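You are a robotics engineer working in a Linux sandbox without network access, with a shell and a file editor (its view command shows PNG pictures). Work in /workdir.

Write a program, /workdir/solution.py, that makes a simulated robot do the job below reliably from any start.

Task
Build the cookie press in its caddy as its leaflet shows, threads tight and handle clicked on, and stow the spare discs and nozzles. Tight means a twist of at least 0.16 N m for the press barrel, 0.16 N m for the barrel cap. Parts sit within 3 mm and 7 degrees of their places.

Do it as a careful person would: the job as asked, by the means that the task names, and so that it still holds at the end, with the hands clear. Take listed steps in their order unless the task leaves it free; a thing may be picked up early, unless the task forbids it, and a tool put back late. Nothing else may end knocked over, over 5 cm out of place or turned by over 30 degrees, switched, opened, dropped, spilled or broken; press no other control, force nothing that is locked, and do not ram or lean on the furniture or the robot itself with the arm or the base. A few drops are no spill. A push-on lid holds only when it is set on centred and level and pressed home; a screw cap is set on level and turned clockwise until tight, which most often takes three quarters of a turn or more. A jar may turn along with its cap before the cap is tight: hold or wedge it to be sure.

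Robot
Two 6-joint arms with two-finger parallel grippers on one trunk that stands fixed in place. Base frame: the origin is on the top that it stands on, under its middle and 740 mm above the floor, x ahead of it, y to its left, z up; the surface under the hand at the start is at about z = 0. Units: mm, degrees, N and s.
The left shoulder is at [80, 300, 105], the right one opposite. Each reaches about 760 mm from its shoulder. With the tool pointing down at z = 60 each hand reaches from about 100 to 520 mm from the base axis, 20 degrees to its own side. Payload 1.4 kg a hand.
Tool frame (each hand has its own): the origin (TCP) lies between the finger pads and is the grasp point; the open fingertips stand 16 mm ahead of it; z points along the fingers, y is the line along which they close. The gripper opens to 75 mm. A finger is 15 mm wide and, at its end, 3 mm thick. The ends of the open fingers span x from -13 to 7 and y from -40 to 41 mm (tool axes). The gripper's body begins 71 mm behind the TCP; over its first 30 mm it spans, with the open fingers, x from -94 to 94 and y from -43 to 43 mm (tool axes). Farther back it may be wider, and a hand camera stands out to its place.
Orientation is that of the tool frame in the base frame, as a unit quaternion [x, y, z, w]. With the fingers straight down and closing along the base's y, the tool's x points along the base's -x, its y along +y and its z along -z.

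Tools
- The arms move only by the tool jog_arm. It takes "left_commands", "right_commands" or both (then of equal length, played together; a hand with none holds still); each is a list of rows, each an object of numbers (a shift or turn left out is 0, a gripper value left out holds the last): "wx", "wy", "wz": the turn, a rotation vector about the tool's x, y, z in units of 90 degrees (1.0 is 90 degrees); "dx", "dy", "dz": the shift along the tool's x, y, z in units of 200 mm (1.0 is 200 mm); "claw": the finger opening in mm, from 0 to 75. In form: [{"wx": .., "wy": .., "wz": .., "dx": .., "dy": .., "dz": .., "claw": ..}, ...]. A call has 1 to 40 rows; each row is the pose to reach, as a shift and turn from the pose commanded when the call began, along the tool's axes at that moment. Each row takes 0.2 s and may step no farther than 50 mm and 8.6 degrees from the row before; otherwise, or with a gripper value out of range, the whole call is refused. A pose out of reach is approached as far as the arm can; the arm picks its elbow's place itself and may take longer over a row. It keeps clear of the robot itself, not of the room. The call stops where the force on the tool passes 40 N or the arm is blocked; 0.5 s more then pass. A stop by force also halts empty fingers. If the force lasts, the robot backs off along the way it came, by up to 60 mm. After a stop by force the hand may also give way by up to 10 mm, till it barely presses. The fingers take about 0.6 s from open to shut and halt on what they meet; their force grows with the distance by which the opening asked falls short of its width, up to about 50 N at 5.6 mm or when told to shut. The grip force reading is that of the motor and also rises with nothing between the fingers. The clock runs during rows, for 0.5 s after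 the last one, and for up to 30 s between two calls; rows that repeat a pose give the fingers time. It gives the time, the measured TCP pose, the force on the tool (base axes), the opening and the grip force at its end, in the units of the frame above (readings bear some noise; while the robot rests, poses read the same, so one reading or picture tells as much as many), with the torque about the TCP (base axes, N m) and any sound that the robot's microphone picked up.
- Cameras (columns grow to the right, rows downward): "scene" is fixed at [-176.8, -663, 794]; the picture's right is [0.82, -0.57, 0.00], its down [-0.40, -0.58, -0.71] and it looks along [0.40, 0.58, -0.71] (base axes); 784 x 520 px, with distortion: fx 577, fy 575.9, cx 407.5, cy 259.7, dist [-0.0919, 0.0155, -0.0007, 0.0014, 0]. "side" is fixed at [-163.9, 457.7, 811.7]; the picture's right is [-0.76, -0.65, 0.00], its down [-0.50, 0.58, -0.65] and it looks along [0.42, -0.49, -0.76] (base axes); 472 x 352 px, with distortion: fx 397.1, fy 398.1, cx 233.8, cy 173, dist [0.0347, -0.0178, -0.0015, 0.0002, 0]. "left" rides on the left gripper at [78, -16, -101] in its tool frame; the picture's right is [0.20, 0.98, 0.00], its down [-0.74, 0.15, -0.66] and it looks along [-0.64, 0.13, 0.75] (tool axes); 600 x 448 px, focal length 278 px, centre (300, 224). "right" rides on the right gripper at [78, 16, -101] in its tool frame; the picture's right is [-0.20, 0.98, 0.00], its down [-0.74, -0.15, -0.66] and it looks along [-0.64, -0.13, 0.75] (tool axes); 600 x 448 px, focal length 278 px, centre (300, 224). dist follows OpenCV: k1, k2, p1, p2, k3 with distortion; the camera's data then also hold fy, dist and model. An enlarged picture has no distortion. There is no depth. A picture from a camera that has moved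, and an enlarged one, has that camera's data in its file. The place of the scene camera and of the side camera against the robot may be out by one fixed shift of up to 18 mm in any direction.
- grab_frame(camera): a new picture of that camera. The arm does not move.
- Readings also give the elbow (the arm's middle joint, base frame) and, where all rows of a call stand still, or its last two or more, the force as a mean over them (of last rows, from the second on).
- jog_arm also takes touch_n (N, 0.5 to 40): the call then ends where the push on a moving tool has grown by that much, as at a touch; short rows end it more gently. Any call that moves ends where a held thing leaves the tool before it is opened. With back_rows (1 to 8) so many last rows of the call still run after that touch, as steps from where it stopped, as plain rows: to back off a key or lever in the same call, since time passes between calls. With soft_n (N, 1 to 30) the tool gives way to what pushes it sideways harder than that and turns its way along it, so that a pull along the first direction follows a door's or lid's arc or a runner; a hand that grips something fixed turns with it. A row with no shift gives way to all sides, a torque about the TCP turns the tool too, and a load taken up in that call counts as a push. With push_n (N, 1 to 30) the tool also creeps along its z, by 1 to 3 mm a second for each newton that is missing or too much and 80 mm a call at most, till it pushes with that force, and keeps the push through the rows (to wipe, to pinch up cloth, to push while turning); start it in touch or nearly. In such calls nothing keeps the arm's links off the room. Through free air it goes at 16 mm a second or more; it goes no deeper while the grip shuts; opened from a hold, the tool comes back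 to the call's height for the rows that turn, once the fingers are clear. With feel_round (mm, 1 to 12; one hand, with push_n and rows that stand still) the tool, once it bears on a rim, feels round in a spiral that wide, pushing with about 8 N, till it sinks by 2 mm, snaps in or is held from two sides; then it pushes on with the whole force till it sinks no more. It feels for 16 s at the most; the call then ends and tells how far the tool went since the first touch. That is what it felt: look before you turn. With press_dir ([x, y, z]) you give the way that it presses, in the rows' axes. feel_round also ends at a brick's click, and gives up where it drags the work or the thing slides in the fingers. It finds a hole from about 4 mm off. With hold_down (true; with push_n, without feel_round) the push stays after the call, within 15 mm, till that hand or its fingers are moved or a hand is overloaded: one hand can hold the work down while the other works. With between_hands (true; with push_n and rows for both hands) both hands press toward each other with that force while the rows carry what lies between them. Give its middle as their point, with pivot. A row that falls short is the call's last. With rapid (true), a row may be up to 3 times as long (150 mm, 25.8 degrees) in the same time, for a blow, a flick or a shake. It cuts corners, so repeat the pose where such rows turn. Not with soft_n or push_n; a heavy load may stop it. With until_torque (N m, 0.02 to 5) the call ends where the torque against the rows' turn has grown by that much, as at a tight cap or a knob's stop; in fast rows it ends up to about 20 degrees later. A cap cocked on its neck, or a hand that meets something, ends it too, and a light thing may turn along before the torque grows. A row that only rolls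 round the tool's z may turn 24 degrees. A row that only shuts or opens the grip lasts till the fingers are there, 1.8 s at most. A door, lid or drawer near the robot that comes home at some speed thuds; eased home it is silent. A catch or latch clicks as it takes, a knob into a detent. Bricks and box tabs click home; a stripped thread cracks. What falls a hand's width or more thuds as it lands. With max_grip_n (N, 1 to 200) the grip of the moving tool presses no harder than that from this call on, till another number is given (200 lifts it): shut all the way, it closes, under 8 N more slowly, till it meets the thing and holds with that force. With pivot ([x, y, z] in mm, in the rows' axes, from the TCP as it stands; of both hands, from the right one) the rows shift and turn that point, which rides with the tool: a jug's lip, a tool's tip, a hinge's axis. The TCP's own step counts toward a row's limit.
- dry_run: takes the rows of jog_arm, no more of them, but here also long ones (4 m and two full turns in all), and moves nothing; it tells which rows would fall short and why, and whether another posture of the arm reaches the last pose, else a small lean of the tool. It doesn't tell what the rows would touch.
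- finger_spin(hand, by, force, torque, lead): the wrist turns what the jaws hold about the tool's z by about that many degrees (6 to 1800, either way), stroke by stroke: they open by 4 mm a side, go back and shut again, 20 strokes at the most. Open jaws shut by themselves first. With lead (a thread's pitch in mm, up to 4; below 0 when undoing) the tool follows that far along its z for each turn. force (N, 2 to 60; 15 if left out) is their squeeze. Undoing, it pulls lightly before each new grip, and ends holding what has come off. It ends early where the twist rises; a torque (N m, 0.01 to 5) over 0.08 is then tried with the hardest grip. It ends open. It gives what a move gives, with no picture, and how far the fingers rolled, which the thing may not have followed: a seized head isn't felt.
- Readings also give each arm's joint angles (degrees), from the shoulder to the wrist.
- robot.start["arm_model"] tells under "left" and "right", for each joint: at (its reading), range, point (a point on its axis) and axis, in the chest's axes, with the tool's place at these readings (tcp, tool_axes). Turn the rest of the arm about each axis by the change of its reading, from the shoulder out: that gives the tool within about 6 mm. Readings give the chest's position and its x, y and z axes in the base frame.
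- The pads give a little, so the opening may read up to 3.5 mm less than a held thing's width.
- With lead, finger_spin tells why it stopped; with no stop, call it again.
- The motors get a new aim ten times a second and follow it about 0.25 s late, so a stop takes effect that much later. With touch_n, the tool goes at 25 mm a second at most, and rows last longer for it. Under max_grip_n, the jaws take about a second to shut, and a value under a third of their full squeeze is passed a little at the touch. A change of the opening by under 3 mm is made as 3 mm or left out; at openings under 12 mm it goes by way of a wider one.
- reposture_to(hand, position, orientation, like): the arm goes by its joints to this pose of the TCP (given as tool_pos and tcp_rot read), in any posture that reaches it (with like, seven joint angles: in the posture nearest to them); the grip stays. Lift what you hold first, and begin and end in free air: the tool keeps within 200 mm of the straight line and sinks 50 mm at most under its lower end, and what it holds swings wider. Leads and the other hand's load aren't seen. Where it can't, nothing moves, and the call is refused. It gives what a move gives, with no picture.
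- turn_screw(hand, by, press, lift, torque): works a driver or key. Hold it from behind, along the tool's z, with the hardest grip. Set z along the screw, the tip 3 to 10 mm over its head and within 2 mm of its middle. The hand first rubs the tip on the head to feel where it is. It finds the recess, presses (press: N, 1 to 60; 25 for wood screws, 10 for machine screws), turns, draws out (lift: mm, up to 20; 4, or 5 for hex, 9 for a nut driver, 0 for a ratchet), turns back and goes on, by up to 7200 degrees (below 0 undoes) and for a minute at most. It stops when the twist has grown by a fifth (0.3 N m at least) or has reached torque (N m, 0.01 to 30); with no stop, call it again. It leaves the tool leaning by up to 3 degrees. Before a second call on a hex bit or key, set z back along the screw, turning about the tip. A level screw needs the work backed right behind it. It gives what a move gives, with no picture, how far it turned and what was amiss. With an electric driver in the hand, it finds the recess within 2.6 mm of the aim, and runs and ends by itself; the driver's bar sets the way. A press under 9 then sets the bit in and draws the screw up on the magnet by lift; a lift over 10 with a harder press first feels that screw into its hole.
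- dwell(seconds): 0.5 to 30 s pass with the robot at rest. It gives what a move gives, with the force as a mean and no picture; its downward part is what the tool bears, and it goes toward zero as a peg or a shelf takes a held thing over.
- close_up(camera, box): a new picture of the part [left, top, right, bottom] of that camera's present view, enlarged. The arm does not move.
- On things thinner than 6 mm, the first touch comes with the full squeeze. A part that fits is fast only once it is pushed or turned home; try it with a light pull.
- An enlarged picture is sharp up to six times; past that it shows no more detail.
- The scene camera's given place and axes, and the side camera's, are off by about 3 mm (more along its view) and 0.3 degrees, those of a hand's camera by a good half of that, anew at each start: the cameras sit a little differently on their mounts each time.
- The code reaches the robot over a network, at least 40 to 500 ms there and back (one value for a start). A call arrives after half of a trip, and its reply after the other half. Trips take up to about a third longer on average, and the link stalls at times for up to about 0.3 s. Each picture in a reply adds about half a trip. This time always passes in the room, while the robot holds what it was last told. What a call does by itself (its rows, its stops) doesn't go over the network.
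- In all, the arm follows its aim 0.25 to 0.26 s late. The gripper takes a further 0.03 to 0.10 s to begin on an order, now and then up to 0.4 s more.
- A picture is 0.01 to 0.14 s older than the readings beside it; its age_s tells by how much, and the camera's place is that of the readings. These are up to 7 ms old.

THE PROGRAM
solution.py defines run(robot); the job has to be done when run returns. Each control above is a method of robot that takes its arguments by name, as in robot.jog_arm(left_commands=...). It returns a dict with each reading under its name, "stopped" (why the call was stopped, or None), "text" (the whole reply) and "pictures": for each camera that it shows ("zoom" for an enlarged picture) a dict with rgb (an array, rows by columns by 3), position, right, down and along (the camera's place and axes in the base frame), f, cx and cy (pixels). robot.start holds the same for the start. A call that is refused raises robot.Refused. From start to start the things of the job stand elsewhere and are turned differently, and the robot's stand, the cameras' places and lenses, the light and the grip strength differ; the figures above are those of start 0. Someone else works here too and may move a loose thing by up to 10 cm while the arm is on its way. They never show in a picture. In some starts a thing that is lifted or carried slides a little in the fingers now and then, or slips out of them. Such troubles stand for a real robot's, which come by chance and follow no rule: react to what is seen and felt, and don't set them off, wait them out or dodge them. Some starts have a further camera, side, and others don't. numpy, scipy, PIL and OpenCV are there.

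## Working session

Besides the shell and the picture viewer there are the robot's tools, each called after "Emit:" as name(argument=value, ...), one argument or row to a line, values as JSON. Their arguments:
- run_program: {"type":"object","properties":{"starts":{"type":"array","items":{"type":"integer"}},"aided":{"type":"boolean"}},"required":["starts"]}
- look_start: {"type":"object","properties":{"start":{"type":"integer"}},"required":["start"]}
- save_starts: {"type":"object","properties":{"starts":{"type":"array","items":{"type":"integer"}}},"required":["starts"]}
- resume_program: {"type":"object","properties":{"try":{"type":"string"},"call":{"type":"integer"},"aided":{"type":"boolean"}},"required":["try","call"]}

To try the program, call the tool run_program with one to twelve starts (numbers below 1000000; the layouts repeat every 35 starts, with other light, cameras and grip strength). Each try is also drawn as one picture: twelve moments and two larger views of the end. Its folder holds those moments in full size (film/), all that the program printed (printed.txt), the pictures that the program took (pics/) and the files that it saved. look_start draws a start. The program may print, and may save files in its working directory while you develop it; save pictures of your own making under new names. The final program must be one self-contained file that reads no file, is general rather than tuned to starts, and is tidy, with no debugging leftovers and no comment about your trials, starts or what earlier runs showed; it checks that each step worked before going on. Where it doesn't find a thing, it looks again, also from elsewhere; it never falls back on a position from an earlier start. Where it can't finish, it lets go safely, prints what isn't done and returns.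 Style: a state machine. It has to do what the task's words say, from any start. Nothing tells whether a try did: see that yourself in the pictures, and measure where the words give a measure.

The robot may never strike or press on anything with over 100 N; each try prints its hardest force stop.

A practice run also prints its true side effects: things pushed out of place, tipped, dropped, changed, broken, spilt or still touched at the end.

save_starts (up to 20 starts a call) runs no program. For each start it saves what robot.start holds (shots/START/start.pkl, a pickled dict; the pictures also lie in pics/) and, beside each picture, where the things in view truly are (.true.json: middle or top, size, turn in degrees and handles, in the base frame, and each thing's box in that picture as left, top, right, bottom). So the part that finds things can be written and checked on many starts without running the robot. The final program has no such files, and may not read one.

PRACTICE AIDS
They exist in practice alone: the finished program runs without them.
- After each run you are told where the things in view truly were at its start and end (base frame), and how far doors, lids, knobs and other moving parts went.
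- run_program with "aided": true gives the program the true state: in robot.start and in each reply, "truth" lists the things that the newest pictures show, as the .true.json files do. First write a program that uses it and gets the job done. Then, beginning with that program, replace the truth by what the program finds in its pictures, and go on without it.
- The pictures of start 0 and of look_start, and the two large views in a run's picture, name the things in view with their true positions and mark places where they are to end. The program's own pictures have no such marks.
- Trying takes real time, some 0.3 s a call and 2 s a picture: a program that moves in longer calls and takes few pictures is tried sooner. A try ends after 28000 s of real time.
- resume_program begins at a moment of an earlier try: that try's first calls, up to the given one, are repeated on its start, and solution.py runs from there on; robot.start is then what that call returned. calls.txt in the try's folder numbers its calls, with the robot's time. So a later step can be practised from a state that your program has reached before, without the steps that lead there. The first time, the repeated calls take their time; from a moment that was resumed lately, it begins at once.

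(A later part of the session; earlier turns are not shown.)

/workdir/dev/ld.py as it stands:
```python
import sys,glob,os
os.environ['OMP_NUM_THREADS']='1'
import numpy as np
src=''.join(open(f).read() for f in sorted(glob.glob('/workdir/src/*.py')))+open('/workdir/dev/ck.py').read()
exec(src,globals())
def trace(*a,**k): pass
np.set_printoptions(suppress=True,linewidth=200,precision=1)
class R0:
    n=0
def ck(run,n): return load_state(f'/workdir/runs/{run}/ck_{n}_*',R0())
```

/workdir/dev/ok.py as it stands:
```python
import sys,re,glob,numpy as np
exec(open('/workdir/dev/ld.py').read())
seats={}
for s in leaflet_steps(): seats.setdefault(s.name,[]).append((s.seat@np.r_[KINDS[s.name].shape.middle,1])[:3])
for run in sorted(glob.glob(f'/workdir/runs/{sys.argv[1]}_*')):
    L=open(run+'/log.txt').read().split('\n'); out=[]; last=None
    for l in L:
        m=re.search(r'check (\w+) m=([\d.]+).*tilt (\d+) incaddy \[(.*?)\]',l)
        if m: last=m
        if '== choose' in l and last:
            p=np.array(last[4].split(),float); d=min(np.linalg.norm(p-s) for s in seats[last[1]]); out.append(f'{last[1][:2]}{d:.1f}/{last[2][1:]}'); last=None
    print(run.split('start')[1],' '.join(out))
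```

```bash
cd /workdir; ls; wc -l src/*; cat dev/mk.sh; python dev/ok.py 047
```

```text
__pycache__
dev
pics
runs
shots
solution.py
src
start0
    89 src/a_geom.py
   395 src/b_vision.py
   147 src/c_shapes.py
   307 src/d_arm.py
   310 src/e_world.py
   139 src/f_plan.py
   253 src/g_sight.py
   642 src/h_job.py
  2282 total
#!/bin/bash
# mk.sh [extra dev files] -> solution.py ; always refreshes dev/sol.py (library only)
cd /workdir; cat src/*.py > dev/sol.py
cat dev/sol.py > solution.py; for f in "$@"; do cat dev/$f >> solution.py; done
117659 gr2.0/.77 bl2.0/.73 ye2.2/.77 pu1.4/.76 no0.0/.72 no0.0/.82 no0.0/.79 no0.0/.74 ri0.0/.59 re0.0/.74 ba0.5/.72 pl1.0/.83 ca0.0/.78 ha1.0/.65
15742 gr2.4/.71 bl2.2/.78 ye1.2/.80 pu2.0/.69 no0.8/.73 no1.1/.76 no0.9/.67 no1.2/.80 ri0.0/.47 re0.0/.74 ba0.5/.72 pl1.4/.80 ca0.0/.77 ha1.0/.67
235573 gr1.9/.79 bl2.0/.77 ye1.8/.64 ye2.2/.80 pu1.9/.80 no0.3/.65 no0.4/.73 no0.9/.70 no0.3/.69 ri1.0/.59 re1.0/.73 ba1.1/.74 pl1.0/.78 ca0.0/.78 ha1.0/.65
249264 gr1.5/.79 bl2.4/.74 ye0.8/.77 pu1.4/.78 no0.5/.75 no1.1/.78 no0.1/.77 no0.5/.75 ri0.0/.45 re0.0/.77 ba0.5/.75 pl1.0/.81 ca0.0/.70 ha1.0/.66
286676 gr1.7/.65 bl2.1/.65 ye1.3/.72 pu0.8/.71 no0.8/.69 no0.9/.74 no1.2/.74 no0.6/.83 ri1.0/.56 re1.0/.67 ba1.1/.73 pl0.0/.78 ca0.0/.73 ha1.4/.66
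468820 gr1.8/.68 bl1.1/.76 ye1.6/.71 pu1.1/.71 no1.0/.72 no0.9/.78 no1.1/.76 no1.1/.77 ri0.0/.54 re0.0/.75 ba0.5/.71 pl1.0/.82 ca0.0/.77 ha0.2/.68
658935 gr0.7/.74 bl2.0/.70 ye0.5/.74 pu0.9/.68 no0.2/.65 no0.4/.68 no0.3/.76 no0.2/.75 ri1.0/.66 re1.4/.73 ba0.5/.73 pl1.0/.77 ca0.0/.76 ha1.0/.66
839293 gr2.0/.73 bl0.4/.64 ye2.1/.73 pu1.3/.75 no0.6/.70 no0.6/.73 no0.4/.73 no1.1/.85 ri1.0/.54 re1.0/.70 ba0.5/.72 pl1.0/.74 ca0.0/.77 ha1.0/.66
```

```bash
cd /workdir; cat src/h_job.py
```

```text
# ---------------------------------------------------------------- the job

class Step:
    """A part and its seat in the caddy's frame.

    The part first meets its mate mouth mm above the place where it comes to rest, and the
    finish, if there is one, takes it another sink mm down to the seat.
    """

    def __init__(self, name, seat, mouth, leans, finish=None, sink=0.0):
        self.name, self.seat, self.mouth, self.leans, self.finish, self.sink = name, seat, mouth, leans, finish, sink
        self.stowing = name == 'nozzle' or name in SLOTS
        self.play = 1.5 if finish == 'drop' else 2.8
        self.lift = sink + mouth + 20
        self.out_of_sight = mouth > 100  # too long for the camera of the hand that holds it
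        self.part, self.setbacks, self.misses, self.turned = None, 0, 0, 0.0
        self.loose = self.sought = False

    def awkwardness(self, world, arm, thing, tool, grip):
        """What the finish adds to the cost of holding the part at its seat like that."""
        if self.finish == 'screw':
            low, high = swing_range(world, arm, thing, tool, (tool @ invert(grip.pose))[:3, 3], loose_opening(grip))
            return 1500 / (high - low) if high - low >= 35 else np.inf
        if self.finish == 'press':
            return 3 * max(16 + arm.solve(tool)[3] - JOINT_HIGH[3], 0)
        return 0.0


class Swing:
    """The arc on which a hand screws a part on, and how many strokes running have met the torque."""

    def __init__(self, tool, centre, low, high):
        self.tool, self.centre, self.low, self.high, self.stops = tool, centre, low, high, 0

    def angle(self, tool):
        return twist_between(self.tool, tool)[5]

    def path(self, start, end, pace, rise):
        angles = np.linspace(start, end, 2 + int(abs(end - start) / pace))[1:]
        return swung(raised(self.tool, rise), self.centre, angles)


def leaflet_steps():
    return [
        *(Step(paint, shift(*at, 34) @ turn(X, 90), 14, (90, 90)) for paint, at in SLOTS.items()),
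        *(Step('nozzle', shift(*at, DECK), 14, (-30, 50)) for at in PEGS),
        Step('ring', shift(z=DECK), 9, (-30, 50)),
        Step('red', shift(z=41), 5, (-30, 40), 'drop'),
        Step('barrel', shift(z=33), 4, (-15, 30), 'screw', 5.5),
        Step('plunger', shift(z=43), 115, (0, 60)),
        Step('cap', shift(z=146), 51, (0, 50), 'screw', 6.0),
        Step('handle', shift(z=191.3), 11, (0, 50), 'press', 1.2),
    ]


class Job:
    """The state machine: each state is a method that returns the next state, or None at the end."""

    SETBACKS_PER_STEP = 12
    MOST_STATES = 900
    TIGHT_TORQUE = 0.35

    def __init__(self, robot):
        self.robot = robot
        self.arms = [Arm(robot, 'left', 1), Arm(robot, 'right', -1)]
        names = ['caddy', 'drainer', 'cap', 'ring', 'handle', 'barrel', 'plunger', *['nozzle'] * 4, *DRAINER_PLACES]
        self.world = World(self.arms, [Thing(name) for name in names])
        self.caddy, drainer = self.world.things[:2]
        for paint, place in DRAINER_PLACES.items():
            self.world.named(paint)[0].put(place, drainer)
        self.survey, self.calibration = Survey(self.world), Calibration(self.arms, self.caddy)
        self.steps = leaflet_steps()
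        self.step, self.arm = self.steps[0], self.arms[0]
        self.thing = self.plan = self.place = self.site = self.tool = self.swing = None
        self.resume = self.wake

    def run(self, state):
        troubles = (Setback, self.robot.Refused, ValueError, IndexError, TypeError)
        for _ in range(self.MOST_STATES):
            trace('state', self, state)
            try:
                state = state()
            except troubles as trouble:
                print(f'Setback: {trouble}')
                trace('trouble', trouble)
                self.step.setbacks += 1
                if isinstance(trouble, NoWay):
                    self.world.daring = min(self.world.daring + 3, 12)
                state = self.recover if self.step.setbacks < 1.5 * self.SETBACKS_PER_STEP else None
            if state is None:
                break
        for last_act in (self.lay_down, self.park):
            try:
                last_act()
            except troubles as trouble:
                print(f'Setback: {trouble}')

    # ---- getting to know the table

    def wake(self):
        for arm in self.arms:
            arm.get_in_step()
            lifted = np.r_[arm.aim[0], max(arm.aim[1] - 32, REST[1]), arm.aim[2:]]
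            arm.follow([lifted, np.r_[arm.aim[0], REST[1:]], REST])
        self.resume = self.find_caddy
        return self.find_caddy

    def find_caddy(self):
        ahead = self.survey.nearness([[290, y] for y in range(-300, 1, 50)], 300)
        self.survey.search([self.caddy], ahead, 8, UNCALIBRATED)
        self.survey.views = []
        if not self.caddy.known:
            raise Setback('the caddy is not to be seen')
        self.calibration.forget_caddy()
        return self.calibrate

    def calibrate(self):
        """Learns each arm's errors by looking at the caddy from several postures."""
        caddy = self.caddy
        for arm in sorted(self.arms, key=lambda arm: -arm.side * caddy.middle[Y]):
            good = 0
            for _ in range(8):
                deck = carry(caddy.pose, grid(np.linspace(-140, 140, 6), [-45, 45], [DECK]))
                if good == 5 or not self.survey.lookouts[arm].face(deck):
                    break
                reach, turns = (50, range(-8, 9, 2)) if good < 2 else (15, (0,))
                view = arm.look(box_corners(caddy.shape, caddy.pose, reach))
                fit = relocate(caddy.shape, caddy.pose, view, [arm.fingers()], reach, turns, UNCALIBRATED)
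                trace('calibrate', caddy, view, caddy.shape, fit)
                good += fit.match > 0.5 and self.calibration.update(arm, view, fit)
            if good < 2 and arm.side * caddy.middle[Y] > -200:
                caddy.put(None)
                raise Setback('the caddy is not where it was seen')
        self.resume = self.take_stock
        return self.take_stock

    def take_stock(self):
        things = self.world.things
        around = np.exp(-((Survey.PLACES[:, Y] - self.caddy.middle[Y]) / 560) ** 4)
        self.survey.search([thing for thing in things if thing.local is None], around, 14)
        self.survey.chart([thing.middle for thing in things if thing.known], 5)
        self.resume = self.choose
        return self.choose

    def seek(self):
        """Looks for what is missing, first where it was last seen."""
        missing = [thing for thing in self.world.things if thing.local is None]
        last = [thing.last_seen for thing in missing if thing.last_seen is not None]
        needed = [self.caddy] + [thing.root for thing in self.world.named(self.step.name)]
        if last:
            self.survey.search(missing, self.survey.nearness(last, 130), 4)
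        if not all(thing.known for thing in needed):
            self.survey.search(missing, self.survey.nearness([thing.middle for thing in self.world.things
                                                              if thing.known] + last, 300), 8)
        if not all(thing.known for thing in needed):
            self.step.setbacks += 2
        for thing in missing:
            if thing.local is None:
                thing.put(*thing.last_place or [None])
        self.survey.chart()
        return self.choose

    # ---- taking a part

    def choose(self):
        """Picks the next step of the leaflet and plans the next move of its part."""
        if self.arm.load:
            return self.replan if self.caddy.known or self.step.setbacks >= self.SETBACKS_PER_STEP else self.seek
        left = [step for step in self.steps if not step.part
                and not (step.stowing and step.setbacks >= self.SETBACKS_PER_STEP)]
        if not left or left[0].setbacks >= self.SETBACKS_PER_STEP:
            return None
        if left[0] is not self.step:
            self.world.daring = 0.0
            for arm in self.arms:
                arm.troubles, arm.barred = [], []
        self.step = step = left[0]
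        placed = [other.part for other in self.steps]
        things = [thing for thing in self.world.named(step.name) if thing not in placed and thing.known]
        if not things or not self.caddy.known or any(thing.stray for thing in self.world.things):
            return self.seek
        goal = self.caddy.pose @ step.seat
        for self.thing in sorted(things, key=lambda thing: (thing.setbacks // 4, length(thing.pose[:3, 3] - goal[:3, 3]))):
            if self.thing.local is step.seat and not step.loose:
                return self.check
            self.plan = plan_transfer(self.world, self.thing, step, goal)
            if self.plan:
                self.arm = self.plan.arm
                return self.vet
        return self.review

    def vet(self):
        """Close to its own body the robot holds a hand back, so it is asked before the hand sets out."""
        arm, plan = self.arm, self.plan
        for stance in (plan.source, plan.target):
            for angles in arm.solve(raised(stance.place @ plan.grip.pose, stance.rise * np.array([0, 0.65, 1]))):
                if not arm.may_reach(angles, wide_opening(plan.grip)):
                    arm.barred.append(angles)
                    self.step.setbacks += 0.1
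                    return self.choose
        return self.approach

    def review(self):
        """No way was found: looks anew at the part and at what stands round it."""
        thing = self.thing
        arm = max(self.arms, key=lambda arm: arm.side * thing.middle[Y])
        corners = box_corners(thing.shape, thing.pose, 30)
        if not thing.base and self.survey.lookouts[arm].face(corners):
            view = arm.look(corners, 4)
            fit = relocate(thing.shape, thing.pose, view, self.world.scene([thing]), 25, (-6, 0, 6))
            trace('approach', thing, view, thing.shape, fit)
            if not thing.shown_by(fit, thing.pose):
                thing.lose()
                raise Setback(f'the {thing.name} part is not where it was')
            thing.put(levelled(fit.pose, thing.pose))
        self.survey.chart([thing.middle, (self.caddy.pose @ self.step.seat)[:3, 3]], 3)
        raise NoWay(f'there is no way to take the {thing.name} part to its place')

    def refit(self, base, arm, view, without=()):
        """Where a tray and its load are in the arm's view, or in a wider one; else the tray is given up for lost."""
        shape = self.world.whole(base, without)
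        scene = self.world.scene([base]) + [(thing.shape, thing.pose) for thing in without]
        for wider in (False, True):
            view = arm.look(box_corners(shape, base.pose, 10)) if wider else view
            fit = relocate(shape, base.pose, view, scene, 14, (-3, 0, 3), (4, 4, 2, 0.6, 0.6, 1.5))
            trace('refit', base, view, shape, fit)
            if base.shown_by(fit, base.pose):
                base.put(levelled(fit.pose, base.pose))
                return fit.pose
        base.lose()
        raise Setback(f'the {base.name} is not where it was')

    def approach(self):
        """Hovers over the part and sees where exactly it is."""
        arm, thing, grip, source = self.arm, self.thing, self.plan.grip, self.plan.source
        self.world.travel(arm, arm.solve(raised(source.place @ grip.pose, source.rise)), wide_opening(grip))
        view = arm.look(box_corners(thing.shape, source.place, 40 if thing.base else 22), 4)
        guess = source.place
        if thing.base:
            guess = invert(thing.base.pose) @ guess
            self.site = self.refit(thing.base, arm, view)
            guess = self.site @ guess
            fit = align(thing.shape, guess, [view], self.world.scene([thing]), guess, (1, 1, 0.7, 1, 1, 1))
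        else:
            fit = relocate(thing.shape, guess, view, self.world.scene([thing]), 20, (-6, 0, 6))
        trace('approach', thing, view, thing.shape, fit)
        if not thing.shown_by(fit, guess):
            thing.lose()
            raise Setback(f'the {thing.name} part is not where it was')
        self.place = thing.unspun(fit.pose, source.place)
        if not thing.base:
            thing.put(levelled(self.place @ invert(source.place) @ thing.pose, thing.pose), seer=arm)
        moved = twist_between(source.place, self.place)
        if max(length(moved[:3]), length(moved[3:])) > 9:
            self.step.setbacks += 0.5
            return self.choose
        on_ring = thing.base is self.caddy and self.step.finish == 'drop'
        return self.push_home if on_ring else self.grasp

    def push_home(self):
        """Feels for the top of a disc that lies askew on the ring, then pushes it into its recess by the rim."""
        arm, seat = self.arm, self.site @ self.step.seat
        tool, off = self.place @ self.plan.grip.pose, (self.place - seat)[:3, 3]
        self.tool = shift(*self.place[:3, 3] + [0, 0, 2] - carry(tool, [[0, 0, 16]])[0]) @ tool
        arm.set_jaws(0)
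        arm.settle(raised(self.tool, 10))
        arm.glide(raised(self.tool, -5), 5)
        trace('down', self, 'felt')
        level, outward = raised(self.tool, max(self.height() - 1, -off[Z])), unit(off * [1, 1, 0])
        tip = np.abs(outward @ tool[:3, :2]) @ [6.8, 1.8]
        start, end = (shift(*outward * (radius + tip)) @ level for radius in (25, 16.5 - off @ outward))
        arm.glide(raised(level, 9))
        arm.glide(raised(start, 9))
        arm.settle(start, 5, weights=(0.4, 0.4, 1.5, 0.5, 0.5, 0.5))
        trace('down', self, 'start')
        arm.glide(end, 1.5)
        trace('down', self, 'end')
        arm.glide(raised(start, 9), 5)
        arm.glide(raised(self.tool, self.plan.source.rise))
        arm.set_jaws(loose_opening(self.plan.grip))
        self.thing.put(self.step.seat, self.caddy)
        return self.check

    def holding(self):
        width = self.plan.grip.width
        return max(width - 5, 0.8) < self.arm.opening < width + 2.5

    def grasp(self):
        arm, thing, grip, rise = self.arm, self.thing, self.plan.grip, self.plan.source.rise
        self.tool = self.place @ grip.pose
        arm.settle(raised(self.tool, 0.8 * rise), within=1.5)
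        arm.settle(raised(self.tool, 14))
        arm.settle(self.tool, 7)
        if length(twist_between(self.tool, arm.tool())[:3]) > 3.5:
            raise Setback(f'the fingers did not get round the {thing.name} part')
        arm.set_jaws(0, 6)
        trace('grasp', self)
        if not self.holding():
            arm.set_jaws(wide_opening(grip))
            if thing.base is self.caddy and not self.step.loose:
                thing.put(self.step.seat, self.caddy)
            elif self.step.setbacks > 1:
                thing.lose()
            raise Setback(f'the {thing.name} part was not gripped')
        if self.step.loose and thing.local is self.step.seat:
            self.site = self.place
            return self.fasten
< truncated lines 308-335 >
...g.name} part down')

    def has_slid(self):
        slid = twist_between(self.plan.grip.pose, invert(self.thing.local))
        return max(length(slid[:3]), length(slid[3:])) > 7

    def held(self):
        """The grip that the hand has on its part."""
        grip = self.plan.grip
        if not self.has_slid():
            return grip._replace(cost=0.0)
        pose = invert(self.thing.local)
        return grip._replace(pose=pose, lean=np.degrees(np.arctan2(-pose[Z, X], -pose[Z, Z])) if grip.width > 5 else grip.lean)

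    def see_grip(self, views, leeway=(2.5, 0.7, 2.5, 0.7, 2.5, 0.7)):
        """Measures how the part sits between the fingers; tells whether the views showed that."""
        thing, tool, scene = self.thing, self.arm.tool(), self.world.scene([self.thing])
        fit = align(thing.shape, thing.pose, views, scene, thing.pose, leeway, tool[:3, :3])
        trace('in hand', thing, views[-1], thing.shape, fit, scene=scene)
        slid = slid_fit(thing.shape, thing.pose, tool @ shift(z=PAD), views, scene, leeway)
        if slid.match > max(fit.match + 0.11, 0.63):
            fit = slid
            trace('slid', thing, views[0], thing.shape, slid, scene=scene)
        tilted = angle_between(fit.pose[:3, Z], thing.pose[:3, Z]) > 4
        seen = thing.shown_by(fit, thing.pose) and (fit.match > 0.45 or not tilted)
        if seen and fit.match > 0.35:
            thing.put(invert(tool) @ thing.unspun(fit.pose, thing.pose), self.arm)
        return seen

    def bring(self):
        """Carries the part over its place and looks at both."""
        arm, thing, plan, step = self.arm, self.thing, self.plan, self.step
        self.world.travel(arm, arm.solve(raised(plan.target.place @ plan.grip.pose, plan.target.rise)))
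        if not self.holding():
            raise Setback(f'the {thing.name} part has left the hand')
        corners = box_corners(thing.shape, thing.pose, 12)
        if plan.final:
            self.site, self.place = self.caddy.pose, invert(self.caddy.pose) @ plan.target.place
            if step.out_of_sight:
                return self.witness
            view = arm.look(np.vstack([corners, self.around_seat()]))
            self.site = self.refit(self.caddy, arm, view)
            if not self.see_grip([view]) or (step.misses and not self.has_slid()):
                return self.witness
        else:
            self.see_grip([arm.look(corners)])
        return self.replan if self.has_slid() else self.insert if plan.final else self.set_down

    def witness(self):
        """The other hand looks from two sides at how the part hangs over its mate."""
        helper = next(arm for arm in self.arms if arm is not self.arm)
        mouth = raised(self.site @ self.step.seat, self.step.sink + self.step.mouth)[:3, 3]
        points, views = mouth + grid([-40, 40], [-40, 40], [-35, 55]), []
        for _ in range(2):
            if self.survey.lookouts[helper].face(points, [self.site[:3, Z]] + [view.eye - mouth for view in views]):
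                views.append(helper.look(points))
                views[-1].move(self.site @ invert(self.refit(self.caddy, helper, views[-1])))
                self.caddy.put(self.site)
        self.world.travel(helper, REST)
        seen = bool(views) and self.see_grip(views, (4, 4, 3, 1.5, 2.5, 1.5))
        if not seen and self.step.misses > 1 and self.step.name not in DRAINER_PLACES:
            return self.abandon
        return self.replan if self.has_slid() else self.insert

    def around_seat(self):
        """Points round the part's seat, down to the deck, for a camera to take in."""
        seat = self.step.seat[:3, 3]
        return carry(self.caddy.pose, grid(seat[X] + np.array([-55, 55]), seat[Y] + np.array([-55, 55]),
                                           [DECK, min(seat[Z] + self.step.mouth, 158)]))

    def height(self):
        return self.arm.tool()[Z, 3] - self.tool[Z, 3]

    def lower(self, height):
        """Lowers the part in stages to that height over its place; tells whether it got there untouched."""
        start = self.height()
        for aim in np.linspace(start, height, 2 + int(abs(start - height) / 16))[1:]:
            self.arm.glide(raised(self.tool, aim), 8)
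            if self.height() > aim + 7:
                return False
        self.arm.settle(raised(self.tool, height), within=1.5)
        return True

    def set_down(self):
        self.tool = self.plan.target.place @ invert(self.thing.local)
        if self.lower(12):
            self.arm.glide(raised(self.tool, -4), 5)
        self.let_go(self.plan.target.place, None)
        return self.choose

    def let_go(self, local, base):
        arm = self.arm
        arm.glide(raised(self.tool, max(self.height(), 0) - 1.5))
        arm.set_jaws(loose_opening(self.plan.grip))
        arm.load = None
        self.thing.put(local, base)
        arm.glide(raised(self.tool, self.plan.target.rise), 15)

    def insert(self):
        arm, thing, step = self.arm, self.thing, self.step
        mouth, step.turned, step.sought, arm.sounds = step.sink + step.mouth, 0.0, False, ''
        self.tool = self.site @ self.place @ invert(thing.local)
        if not self.lower(mouth + 8):
            return self.miss
        if not step.out_of_sight and not step.misses:
            self.site = self.refit(self.caddy, arm, arm.look(self.around_seat()))
        aside = 1.3 * np.sqrt(max(step.misses - 1, 0)) * turn(Z, 137.5 * step.misses)[:3, X]
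        self.tool = shift(*aside) @ self.site @ self.place @ invert(thing.local)
        arm.settle(raised(self.tool, mouth + 3), 5)
        for aim in [*np.arange(mouth - 10, step.sink, -13), step.sink - 5]:
            limit = max(aim + 6, step.sink + 4) + 8 * (step.finish == 'drop')
            arm.glide(raised(self.tool, aim), 5 if aim > mouth - 12 else 8)
            trace('down', self, aim)
            for push, radius in ((10, 3.5), (3.5, 5)):
                if self.height() > limit:
                    self.jiggle(aim, push, radius)
            if self.height() > limit:
                return self.miss
        if step.finish == 'drop':
            arm.settle(raised(self.tool, self.height() + 1.5), 5, within=0.5)
        return self.fasten if step.sink else self.release

    def jiggle(self, aim, push, radius):
        """Stirs a part that has caught on its mate's rim, and makes up for how far the soft joints let it drift."""
        arm, caught = self.arm, self.height()
        arm.stir(raised(self.tool, max(aim - 3, caught - push)), radius)
        arm.glide(raised(self.tool, max(aim - 3, caught - 10)))
        trace('down', self, 'stirred')
        if self.height() > caught - 2:
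            arm.goal = arm.solve(shift(*(arm.tool() - self.tool)[:2, 3]) @ arm.tool(arm.goal))

    def miss(self):
        """The part has stopped short. It may have slid in the fingers and be home; else it is lifted off again."""
        arm, thing, step = self.arm, self.thing, self.step
        arm.glide(raised(self.tool, self.height() - 2))
        if step.finish == 'screw':
            self.see_grip([arm.look(box_corners(thing.shape, thing.pose, 30))])
            off = twist_between(self.site @ self.place, thing.pose)
            if self.has_slid() and length(off[:2]) < 4 and off[Z] < step.sink + 4 and length(off[3:5]) < 4:
                self.tool = raised(arm.tool(), -step.sink)
                return self.fasten
        step.misses += 1
        arm.glide(raised(self.tool, max(self.plan.target.rise, self.height() + 15)), 10)
        raise Setback(f'the {thing.name} part did not go in')

    def fasten(self):
        """From here on the part counts as sitting on its mate, and is not lifted any more."""
        self.arm.load, self.step.loose = None, True
        self.thing.put(self.step.seat, self.caddy)
        return self.press if self.step.finish == 'press' else self.start_screwing

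    def start_screwing(self):
        arm = self.arm
        self.swing = Swing(self.tool, self.site[:3, 3], *swing_range(self.world, arm, self.thing, self.tool, self.site[:3, 3],
                                                                     loose_opening(self.plan.grip)))
        arm.send([arm.solve(raised(self.tool, self.thread_left() - 7))] * 2)
        return self.stroke

    def thread_left(self):
        """About how far the part still has to sink."""
        return self.step.sink * max(1 - self.step.turned / 750, 0)

    def stroke(self):
        """Turns the part clockwise, as far as the wrist goes or until the torque is met."""
        arm, step, swing = self.arm, self.step, self.swing
        start = swing.angle(arm.tool())
        path = swing.path(start, swing.low, 2 if swing.stops else 4, self.thread_left() - 7)
        ran = arm.send(arm.within_limits(arm.solve(path)), until_torque=self.TIGHT_TORQUE)
        turned = start - swing.angle(arm.tool())
        trace('stroke', self, start, start - turned, step.turned)
        if not ran and 'torque' not in str(arm.reading['stopped']):
            raise Setback(f'the {step.name} could not be turned')
        swing.stops = 0 if ran else 1 if turned > 12 else swing.stops + 1
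        step.turned += turned
        if step.turned > 2000:
            step.setbacks = self.SETBACKS_PER_STEP
            raise Setback(f'the {step.name} does not get tight')
        return self.swing_back

    def swing_back(self):
        """Lets go and swings back for a new grip. The thread is tight once a fresh stroke met the torque at once."""
        arm, swing, tight = self.arm, self.swing, self.swing.stops > 1
        if not arm.in_step:
            arm.get_in_step()
        start = swing.angle(arm.tool())
        arm.goal = arm.aim
        arm.glide(swing.path(start, start, 1, self.thread_left())[-1])
        arm.set_jaws(loose_opening(self.plan.grip))
        path = arm.solve(swing.path(start, 0 if tight else swing.high, 6, self.thread_left()))
        if not arm.send(arm.within_limits([*path, path[-1]])):
            raise Setback(f'the hand met something as it swung round the {self.step.name}')
        arm.goal = arm.aim
        if tight:
            self.step.loose = False
            arm.glide(raised(self.tool, self.plan.target.rise), 15)
            return self.check
        arm.set_jaws(0, 6)
        if not self.holding():
            raise Setback(f'the {self.step.name} was not gripped again')
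        return self.stroke

    def press(self):
        """Pushes the handle down, harder and harder, until it clicks."""
        arm, step = self.arm, self.step
        touching = arm.solve(raised(self.tool, self.height() - 1))
        for force in range(6, 34, 3):
            if 'snap' in arm.sounds or not arm.send([arm.within_limits(touching + arm.lead_for([0, 0, -force]))] * 4):
                break
            trace('down', self, force)
        step.loose = 'snap' not in arm.sounds
        if not arm.in_step:
            arm.get_in_step()
        arm.follow([touching])
        self.let_go(step.seat, self.caddy)
        if step.loose:
            raise Setback('the handle did not click')
        return self.check

    def release(self):
        self.let_go(self.step.seat, self.caddy)
        return self.check

    def check(self):
        """Looks whether the part sits where it should, from elsewhere too while there is doubt."""
        arm, thing, step, astray = self.arm, self.thing, self.step, None
        lookout = self.survey.lookouts[arm]
        for look in range(3):
            corners = box_corners(thing.shape, thing.pose, 5)
            points = np.vstack([self.around_seat(), corners])
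            if (look or not lookout.faces(points, thing.pose[:3, Z])) and not lookout.face(points, [thing.pose[:3, Z]]):
                break
            view = arm.look(points)
            site = self.refit(self.caddy, arm, view, [thing])
            view.move(self.caddy.pose @ invert(site))
            seat, scene = thing.pose, self.world.scene([thing])
            fit = align(thing.shape, seat, [view], scene, seat, (2, 2, 3, 3, 3, 3))
            if fit.match < 0.6:
                perched = relocate(thing.shape, raised(seat, 1.5), view, scene, 10, leeway=(4, 4, 1, 3, 3, 3))
                fit = perched if perched.match > fit.match + 0.05 else fit
            trace('check', thing, view, thing.shape, fit, seat=seat)
            if thing.shown_by(fit, seat):
                off = length(np.cross((fit.pose - seat)[:3, 3], unit(seat[:3, 3] - view.eye)))
                if off < step.play and angle_between(fit.pose[:3, Z], seat[:3, Z]) < 2 * step.play:
                    step.part = thing
                    return self.choose
                astray = invert(self.caddy.pose) @ fit.pose
        if astray is not None:
            thing.put(astray, self.caddy)
        elif step.sought:
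            print(f'The {thing.name} part went in by feel and lies nowhere else, but is hard to see.')
            step.part = thing
            return self.choose
        else:
            thing.lose()
            step.sought = True
        raise Setback(f'the {thing.name} part is not in its place')

    # ---- trouble and the end

    def recover(self):
        """Notes whether the hand still holds its part, and gets it clear."""
        for arm in self.arms:
            if not arm.in_step:
                arm.get_in_step()
        arm = self.arm
        arm.troubles = arm.troubles[-8:] + [arm.angles]
        if self.thing:
            self.thing.setbacks += 1
        if arm.load and not self.holding():
            arm.load.lose()
            arm.load = None
        if self.plan and not arm.load and 0.8 < arm.opening < loose_opening(self.plan.grip) - 3:
            arm.set_jaws(loose_opening(self.plan.grip))
        tool = arm.tool()
        for rise in (50, 30, 15):
            if tool[Z, 3] < 200 and joint_room(arm.solve(raised(tool, rise))) > 1:
                arm.goal = arm.aim
                arm.glide(raised(tool, rise))
                break
        return self.resume

    def lay_down(self):
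        """Lowers a part that is still in the hand until it touches, and lets go of it."""
        arm, thing = self.arm, self.arm.load
        if thing:
            arm.get_in_step()
            tool, drop = arm.tool(), carry(thing.pose, thing.kind.skin)[:, Z].min()
            path = arm.solve(raised(tool, -np.arange(0, max(drop, 0) + 5, 5)))
            arm.send(path[joint_room(path) > 0], touch_n=6)
            arm.get_in_step()
            arm.set_jaws(loose_opening(self.plan.grip))
            thing.put(thing.pose)
            arm.load = None
            arm.glide(tool)

    def park(self):
        for arm in self.arms:
            self.world.travel(arm, REST)

    def report(self):
        undone = [step.name for step in self.steps if not step.part]
        print('Not done: ' + ', '.join(undone) if undone else 'The press is built and the spare parts are stowed.')


def run(robot):
    job = Job(robot)
    job.run(job.wake)
    job.report()
```

```bash
cd /workdir; cat src/a_geom.py src/d_arm.py
```

```text
"""Builds the cookie press in its caddy and stows the spare discs and nozzles.

Lengths are in mm, angles in degrees and poses are 4 x 4 matrices in the base frame.
Things are found by fitting their edges in the pictures; the job itself is the state
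machine in class Job at the end of this file.
"""
from collections import namedtuple

import cv2
import numpy as np
from scipy import ndimage
from scipy.sparse.csgraph import dijkstra
from scipy.spatial import ConvexHull
from scipy.spatial.transform import Rotation

# ---------------------------------------------------------------- poses

X, Y, Z = 0, 1, 2


def shift(x=0.0, y=0.0, z=0.0):
    offset = np.stack(np.broadcast_arrays(x, y, z), -1)
    pose = np.tile(np.eye(4), offset.shape[:-1] + (1, 1))
    pose[..., :3, 3] = offset
    return pose


def turn(axis, angle):
    angle = np.radians(angle)
    a, b = (axis + 1) % 3, (axis + 2) % 3
    pose = np.tile(np.eye(4), np.shape(angle) + (1, 1))
    pose[..., a, a] = pose[..., b, b] = np.cos(angle)
    pose[..., b, a], pose[..., a, b] = np.sin(angle), -np.sin(angle)
    return pose


def frame(axes, origin):
    pose = np.eye(4)
    left, _, right = np.linalg.svd(axes)
    pose[:3, :3], pose[:3, 3] = left @ right, origin
    return pose


def invert(pose):
    return np.linalg.inv(pose)


def carry(pose, points):
    """The points of a frame, told in the frame that the pose is given in."""
    return np.asarray(points, float) @ np.swapaxes(pose[..., :3, :3], -1, -2) + pose[..., None, :3, 3]


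def nudge(pose, twist):
    """Shifts the pose by twist[:3] and turns it about its origin by twist[3:]."""
    moved = pose.copy()
    moved[:3, :3] = Rotation.from_rotvec(np.radians(twist[3:])).as_matrix() @ pose[:3, :3]
    moved[:3, 3] += twist[:3]
    return moved


def twist_between(start, end):
    spin = Rotation.from_matrix(end[:3, :3] @ start[:3, :3].T).as_rotvec()
    return np.r_[end[:3, 3] - start[:3, 3], np.degrees(spin)]


def length(vector):
    return np.linalg.norm(vector, axis=-1)


def unit(vector):
    return vector / np.maximum(length(vector), 1e-9)[..., None]


def angle_between(a, b):
    return np.degrees(np.arccos(np.clip((unit(a) * unit(b)).sum(-1), -1, 1)))


def heading(vector):
    return np.degrees(np.arctan2(vector[..., 1], vector[..., 0]))


def wrap(angle, period=360.0):
    return (angle + period / 2) % period - period / 2


def grid(*axes):
    return np.stack(np.meshgrid(*axes, indexing='ij'), -1).reshape(-1, len(axes))


# ---------------------------------------------------------------- an arm and its model

UPPER_ARM, FOREARM, FOREARM_BEND, WRIST = 264.0, 252.24, 13.76, 74.0
FLANGE = shift(44, 0, 166)
FOOT_BOX = (36, 100, 50)
SURELY_FREE = 14.0  # closer to the robot itself than this, a hand may be held back
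NO_LOAD = np.zeros((0, 3))
JOINT_LOW = np.array([-148, -88, 2, -88, 2, -118.0])
JOINT_HIGH = np.array([173, 118, 175, 88, 178, 118.0])
JOINT_STIFFNESS = np.array([80, 80, 80, 10, 10, 10.0])
REST = np.array([0, -30, 85, 80, 90, 0.0])
LINK_MASSES = ((1, 1.24, (0, 0, 132)), (2, 0.85, (-30, 0, 122)), (3, 0.46, (0, 0, 37)), (4, 0.35, (0, 0, 5)),
               (5, 0.7, (-39, 0, -96)))

# What the readings don't know: joint offsets, joint give under weight (degrees per N m),
# and a twist each at the arm's foot and at its tool.
ERROR_GUESS = np.r_[np.zeros(6), 0, 0.05, 0.05, 0.5, 1.4, 0, 0, 0, 0, 0, -1.43, 0, np.zeros(6)]
ERROR_SPREAD = np.r_[1.5, 1.5, 1.5, 3, 3, 3, 1e-3, 0.03, 0.05, 0.25, 0.6, 1e-3,
                     3, 3, 1.5, 0.3, 0.3, 1e-3, 2, 2, 3, 0.3, 0.3, 1e-3]


def chain(side, angles):
    """The frames of the six links, the last being the tool's."""
    q = np.moveaxis(np.asarray(angles, float), -1, 0)
    links = [shift(60, side * 300, 104.8) @ turn(Z, -side * q[0]) @ shift(20)]
    links.append(links[-1] @ turn(Y, q[1]))
    links.append(links[-1] @ shift(z=UPPER_ARM) @ turn(Y, q[2]))
    links.append(links[-1] @ shift(*turn(Y, -FOREARM_BEND)[:3, 2] * FOREARM) @ turn(Y, q[3]))
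    links.append(links[-1] @ shift(z=WRIST) @ turn(X, -side * (q[4] - 90)))
    links.append(links[-1] @ turn(Z, -side * q[5]) @ FLANGE)
    return np.stack(links, -3)


def unchain(side, tool):
    """The joint angles for poses of the tool; NaN where a pose is out of reach."""
    wrist = (tool @ invert(FLANGE))[..., :3, 3] - [60, side * 300, 104.8]
    swing = heading(wrist)
    local = turn(Z, -swing) @ tool
    pitch = wrap(np.degrees(np.arctan2(local[..., 0, 2], local[..., 2, 2])) - 120) + 120
    lean = -np.degrees(np.arcsin(np.clip(local[..., 1, 2], -1, 1)))
    roll = heading((turn(X, -lean) @ turn(Y, -pitch) @ local)[..., 0])
    out = length(wrist[..., :2]) - 20 - WRIST * np.sin(np.radians(pitch))
    up = wrist[..., 2] - WRIST * np.cos(np.radians(pitch))
    cosine = (out ** 2 + up ** 2 - UPPER_ARM ** 2 - FOREARM ** 2) / (2 * UPPER_ARM * FOREARM)
    bend = np.arccos(np.where(np.abs(cosine) <= 1, cosine, np.nan))
    shoulder = np.degrees(np.arctan2(out, up) - np.arctan2(FOREARM * np.sin(bend), UPPER_ARM + FOREARM * cosine))
    elbow = np.degrees(bend) + FOREARM_BEND
    return np.stack([-side * swing, shoulder, elbow, pitch - shoulder - elbow, 90 - side * lean, -side * roll], -1)


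def joint_axes(side, links):
    """A point on each joint's axis and the axis itself."""
    points = links[..., :3, 3][..., [0, 1, 2, 3, 4, 4], :]
    points[..., 0, :] = 60, side * 300, 0
    axes = [-side * links[..., 0, :3, 2], *(links[..., i, :3, 1] for i in (1, 2, 3)),
            -side * links[..., 4, :3, 0], -side * links[..., 5, :3, 2]]
    return points, np.stack(axes, -2)


def weight_torques(side, angles):
    links = chain(side, angles)
    points, axes = joint_axes(side, links)
    torques = np.zeros(np.shape(angles))
    for link, mass, centre in LINK_MASSES:
        lever = carry(links[..., link, :, :], [centre]) - points
        torques += (np.cross(lever, [0, 0, -9.81e-3 * mass]) * axes).sum(-1) * (np.arange(6) <= link)
    return torques


def mast_gap(points, radius=0.0):
    """How far spheres keep from the mast between the arms."""
    x, y, z = np.moveaxis(points, -1, 0)
    return np.hypot(x + 0.31 * np.maximum(z - 60, 0), y) - np.where(z - radius < 90, 50, 32) - radius


def joint_room(angles):
    """Degrees to the nearest joint limit; negative for angles that can't be had."""
    return np.nan_to_num(np.minimum(angles - JOINT_LOW, JOINT_HIGH - angles).min(-1), nan=-99)


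def sphere_table(side):
    """Rows of (link, x, y, z, radius, margin, jaw); jaw tells which way a sphere goes as the fingers open."""
    rows = [(0, -20, 0, z, 48, 10, 0) for z in (-85, -45)] + [(0, -5, 0, 0, 52, 10, 0)]
    rows += [(1, 0, 0, z, 36, 15, 0) for z in range(50, 240, 36)] + [(2, -15, 0, 5, 54, 15, 0)]
    rows += [(2, -60, 0, z, 36, 15, 0) for z in range(25, 246, 44)]
    rows += [(3, 0, 0, 10, 42, 12, 0), (3, -45, 0, 50, 44, 12, 0), (4, 0, 0, 5, 40, 12, 0)]
    rows += [(5, -44, 0, z, 36, 10, 0) for z in (-140, -110)]
    rows += [(5, x, y, -80, 20, 6, 0) for x in (-76, -44, -12) for y in (-28, 0, 28)]
    rows += [(5, x, -0.2 * side * x, 0.3 * x - 140, 12, 8, 0) for x in (0, 20, 40, 60)]
    rows += [(5, 82, -16 * side, -107, 23, 8, 0)]
    for z, back, radius, count, margin in ((14.5, -6.5, 1.5, 3, 0.5), (8, -12, 1.8, 4, 1), (0, -18, 2.3, 4, 1.5),
                                           (-10, -26, 3.3, 4, 2), (-21, -37, 5.5, 4, 2), (-34, -49, 8, 4, 3),
                                           (-48, -66, 11, 4, 3), (-61, -92, 13, 4, 4)):
        rows += [(5, x, jaw * radius, z, radius, margin, jaw)
                 for x in np.linspace(back + radius, 7 - radius, count) for jaw in (1, -1)]
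    return np.array(rows, float)


class Setback(Exception):
    """A step did not work out; the job thinks again."""


def read_pose(reading, name):
    return frame(Rotation.from_quat(reading[name + '_tcp_rot']).as_matrix(), reading[name + '_tool_pos'])


def camera_pose(picture):
    return frame(np.array([picture['right'], picture['down'], picture['along']]).T, picture['position'])


def zoom_box(view, points, most=5.0):
    """The part of a view, as close_up takes it, that holds these points."""
    pixels = np.clip(view.project(points), 0, view.size)
    low, high = pixels.min(0), pixels.max(0)
    half = view.size / 2 * np.clip(((high - low) / view.size).max(), 1 / most, 1)
    middle = np.clip((low + high) / 2, half, view.size - half)
    return np.r_[middle - half, middle + half].tolist()


class Arm:
    """One arm. Joint angles are those that it reads; poses are where the tool truly is."""

    def __init__(self, robot, name, side):
        self.robot, self.name, self.side = robot, name, side
        self.errors = ERROR_GUESS.copy()
        self.spheres = sphere_table(side)
        self.load, self.in_step, self.sounds = None, False, ''
        self.troubles, self.barred = [], []
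        self.take(robot.start)
        self.goal = self.aim = self.angles
        self.picture = robot.start['pictures'][name]
        self.mount = invert(read_pose(robot.start, name)) @ camera_pose(self.picture)
        fingers = align(fingers_shape(self.opening), np.eye(4), [View(self.picture, self.mount)], [], np.eye(4),
                        (2, 2, 2, 0.15, 0.15, 0.15), widths=(6, 4, 2.5, 1.5, 1))
        self.lens = invert(fingers.pose) @ self.mount if fingers.match > 0.5 else self.mount

    def take(self, reading):
        self.angles = unchain(self.side, read_pose(reading, self.name))
        self.opening = reading[self.name + '_opening']
        self.sounds += str(reading.get('heard') or '')
        self.reading = reading

    def slack(self, angles, errors):
        return errors[:6] + errors[6:12] * weight_torques(self.side, angles)

    def ends(self, errors):
        foot = shift(60, self.side * 300)
        return nudge(foot, errors[12:18]) @ invert(foot), nudge(np.eye(4), errors[18:])

    def links(self, angles, errors=None):
        errors = self.errors if errors is None else errors
        foot, tip = self.ends(errors)
        links = foot @ chain(self.side, angles + self.slack(angles, errors))
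        links[..., 5, :, :] = links[..., 5, :, :] @ tip
        return links

    def tool(self, angles=None, errors=None):
        return self.links(self.angles if angles is None else angles, errors)[..., 5, :, :]

    def solve(self, tool):
        foot, tip = self.ends(self.errors)
        true = unchain(self.side, invert(foot) @ tool @ invert(tip))
        return true - self.slack(true - self.slack(true, self.errors), self.errors)

    def body(self, links, opening):
        """The middles of the spheres that make up the arm."""
        local = self.spheres[:, 1:4] + self.spheres[:, 6:] * [0, opening / 2, 0]
        return np.concatenate([carry(links[..., i, :, :], local[self.spheres[:, 0] == i]) for i in range(6)], -2)

    def own_gap(self, angles, opening, load=NO_LOAD):
        """How far the hand and its load keep from the arm's shoulder, the feet of both arms and the mast."""
        links = chain(self.side, angles)
        spheres = np.concatenate([self.body(links, opening), carry(links[:, 5], load)], 1)
        link, radius = np.vstack([self.spheres[:, [0, 4]], np.tile([6, 0], (len(load), 1))]).T
        trunk, hand = link <= 1, link >= 4
        shoulder = (length(spheres[:, hand, None] - spheres[:, None, trunk]) - radius[trunk]).min(2) - radius[hand]
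        off_foot = np.abs(np.abs(spheres[:, link == 5] - [60, 0, 0]) - [0, 300, 0])
        foot = length(np.maximum(off_foot - FOOT_BOX, 0)) - radius[link == 5]
        return np.hstack([shoulder, foot, mast_gap(spheres, radius)]).min(1)

    def may_reach(self, angles, opening):
        """Whether the robot lets the hand go there."""
        if self.own_gap(angles[None], opening)[0] > SURELY_FREE:
            return True
        return 'no clear posture' not in self.robot.dry_run(**self.commands([angles], opening))['text']

    def photo(self, points=None, most=5.0):
        """A new picture of the hand's camera, enlarged on the points if there are any, and the camera's pose."""
        if points is None:
            picture = self.robot.grab_frame(camera=self.name)['pictures'][self.name]
        else:
            box = zoom_box(View(self.picture, self.tool() @ self.lens), points, most)
            picture = self.robot.close_up(camera=self.name, box=box)['pictures']['zoom']
        self.angles = unchain(self.side, camera_pose(picture) @ invert(self.mount))
        return picture, self.tool() @ self.lens

    def look(self, points, most=5.0):
        return View(*self.photo(points, most))

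    def fingers(self):
        return fingers_shape(self.opening), self.tool()

    def get_in_step(self):
        """Makes the commanded pose known again, as a stopped call leaves it open."""
        pose = chain(self.side, self.angles)[5]
        try:
            self.take(self.robot.reposture_to(hand=self.name, position=pose[:3, 3].tolist(),
                                              orientation=Rotation.from_matrix(pose[:3, :3]).as_quat().tolist()))
        except self.robot.Refused:
            return
        self.goal = self.aim = unchain(self.side, pose)
        self.in_step = True

    def commands(self, path, claw):
        """The rows that take the tool through these joint angles."""
        steps = invert(chain(self.side, self.aim)[5]) @ chain(self.side, path)[:, 5]
        rows = [dict(zip(('dx', 'dy', 'dz', 'wx', 'wy', 'wz'),
                         (twist_between(np.eye(4), step) / np.repeat([200, 90], 3)).tolist())) for step in steps]
        return {self.name + '_commands': rows if claw is None else [dict(row, claw=float(claw)) for row in rows]}

    def send(self, path, claw=None, **options):
        """Commands the joint angles row by row; tells whether they all ran."""
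        path = np.vstack([np.linspace(start, end, 2 + int(self.strides(start, end, 48, 8.4)))[1:]
                          for start, end in zip([self.aim, *path], path)])
        for first in range(0, len(path), 40):
            part = path[first:first + 40]
            self.take(self.robot.jog_arm(**self.commands(part, claw), **options))
            self.aim = part[-1]
            held_back = any('out of reach' in key for key in self.reading)
            if held_back:
                self.barred.append(self.aim)
            if held_back or self.reading['stopped']:
                self.goal = self.aim = self.angles
                self.in_step = False
                return False
        return True

    def strides(self, start, end, pace, swivel):
        """How many rows a straight joint move takes, if the tool may shift and turn that much in each."""
        tools = chain(self.side, np.linspace(start, end, 13))[:, 5]
        steps = invert(tools[:-1]) @ tools[1:]
        turns = np.degrees(Rotation.from_matrix(steps[:, :3, :3]).magnitude())
        return 12 * max(length(steps[:, :3, 3]).max() / pace, turns.max() / swivel)

    def paced(self, corners, pace):
        """Rows along straight joint moves through the corners, easing in and out of each."""
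        rows = []
        for start, end in zip(corners, corners[1:]):
            share = np.linspace(0, 1, 2 + int(1.3 * self.strides(start, end, pace, 8)))[1:]
            rows += list(start + (end - start) * (share - 0.04 * np.sin(2 * np.pi * share))[:, None])
        return rows

    def follow(self, corners, claw=None):
        pace = 30 if self.load else 45
        if not self.send(self.paced([self.aim] + list(corners), pace) + [corners[-1]] * 2, claw):
            raise Setback(f'the {self.name} arm was stopped on its way')
        self.goal = self.aim

    def glide(self, tool, pace=12.0):
        """Moves the tool straight to a pose, keeping the lead that the command has over the goal."""
        start = self.tool(self.goal)
        twist = twist_between(start, tool)
        count = int(np.ceil(max(length(twist[:3]) / pace, length(twist[3:]) / 5, 1)))
        self.pass_through([nudge(start, twist * k / count) for k in range(1, count + 1)])

    def stir(self, tool, radius):
        """Circles out from a pose and back in, so that a part that has caught on a rim slips in."""
        share = np.linspace(0, 1, 25)
        offsets = radius * np.sin(np.pi * share)[:, None] * turn(Z, 1080 * share)[:, :3, X]
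        self.pass_through(shift(*offsets.T) @ tool)

    def pass_through(self, tools):
        path = self.solve(np.array([*tools, tools[-1]]))
        if joint_room(path).min() < -4:
            raise Setback(f'the {self.name} arm cannot reach there')
        path = self.within_limits(path)
        if not self.send(self.within_limits(path + self.aim - self.goal)):
            raise Setback(f'the {self.name} arm was stopped')
        self.goal = path[-1]

    def within_limits(self, angles):
        return np.clip(angles, JOINT_LOW + 0.1, JOINT_HIGH - 0.1)

    def settle(self, tool, pace=12.0, weights=(1, 1, 0.5, 1.5, 1.5, 1.5), within=0.7):
        """Glides to a pose in free air, then leads the command until the readings agree with it."""
        self.glide(tool, pace)
        for _ in range(3):
            here = self.tool()
            miss = twist_between(here, tool)
            if length(miss * weights) < within:
                break
            lead = self.solve(nudge(here, 0.9 * miss * np.sign(weights))) - self.angles
            aim = self.goal + np.clip(self.aim + lead - self.goal, -1.5, 1.5)
            if not self.send(self.within_limits([aim, aim])):
                raise Setback(f'the {self.name} arm was stopped')

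    def lead_for(self, force):
        """How far the command must lead the soft joints for the tool to push with that force."""
        links = chain(self.side, self.angles)
        points, axes = joint_axes(self.side, links)
        return np.degrees((axes * np.cross((links[5, :3, 3] - points) / 1000, force)).sum(1) / JOINT_STIFFNESS)

    def set_jaws(self, opening, rows=4, **options):
        if not self.send([self.aim] * rows, opening, **options):
            raise Setback(f'the {self.name} hand met something as its fingers moved')
```

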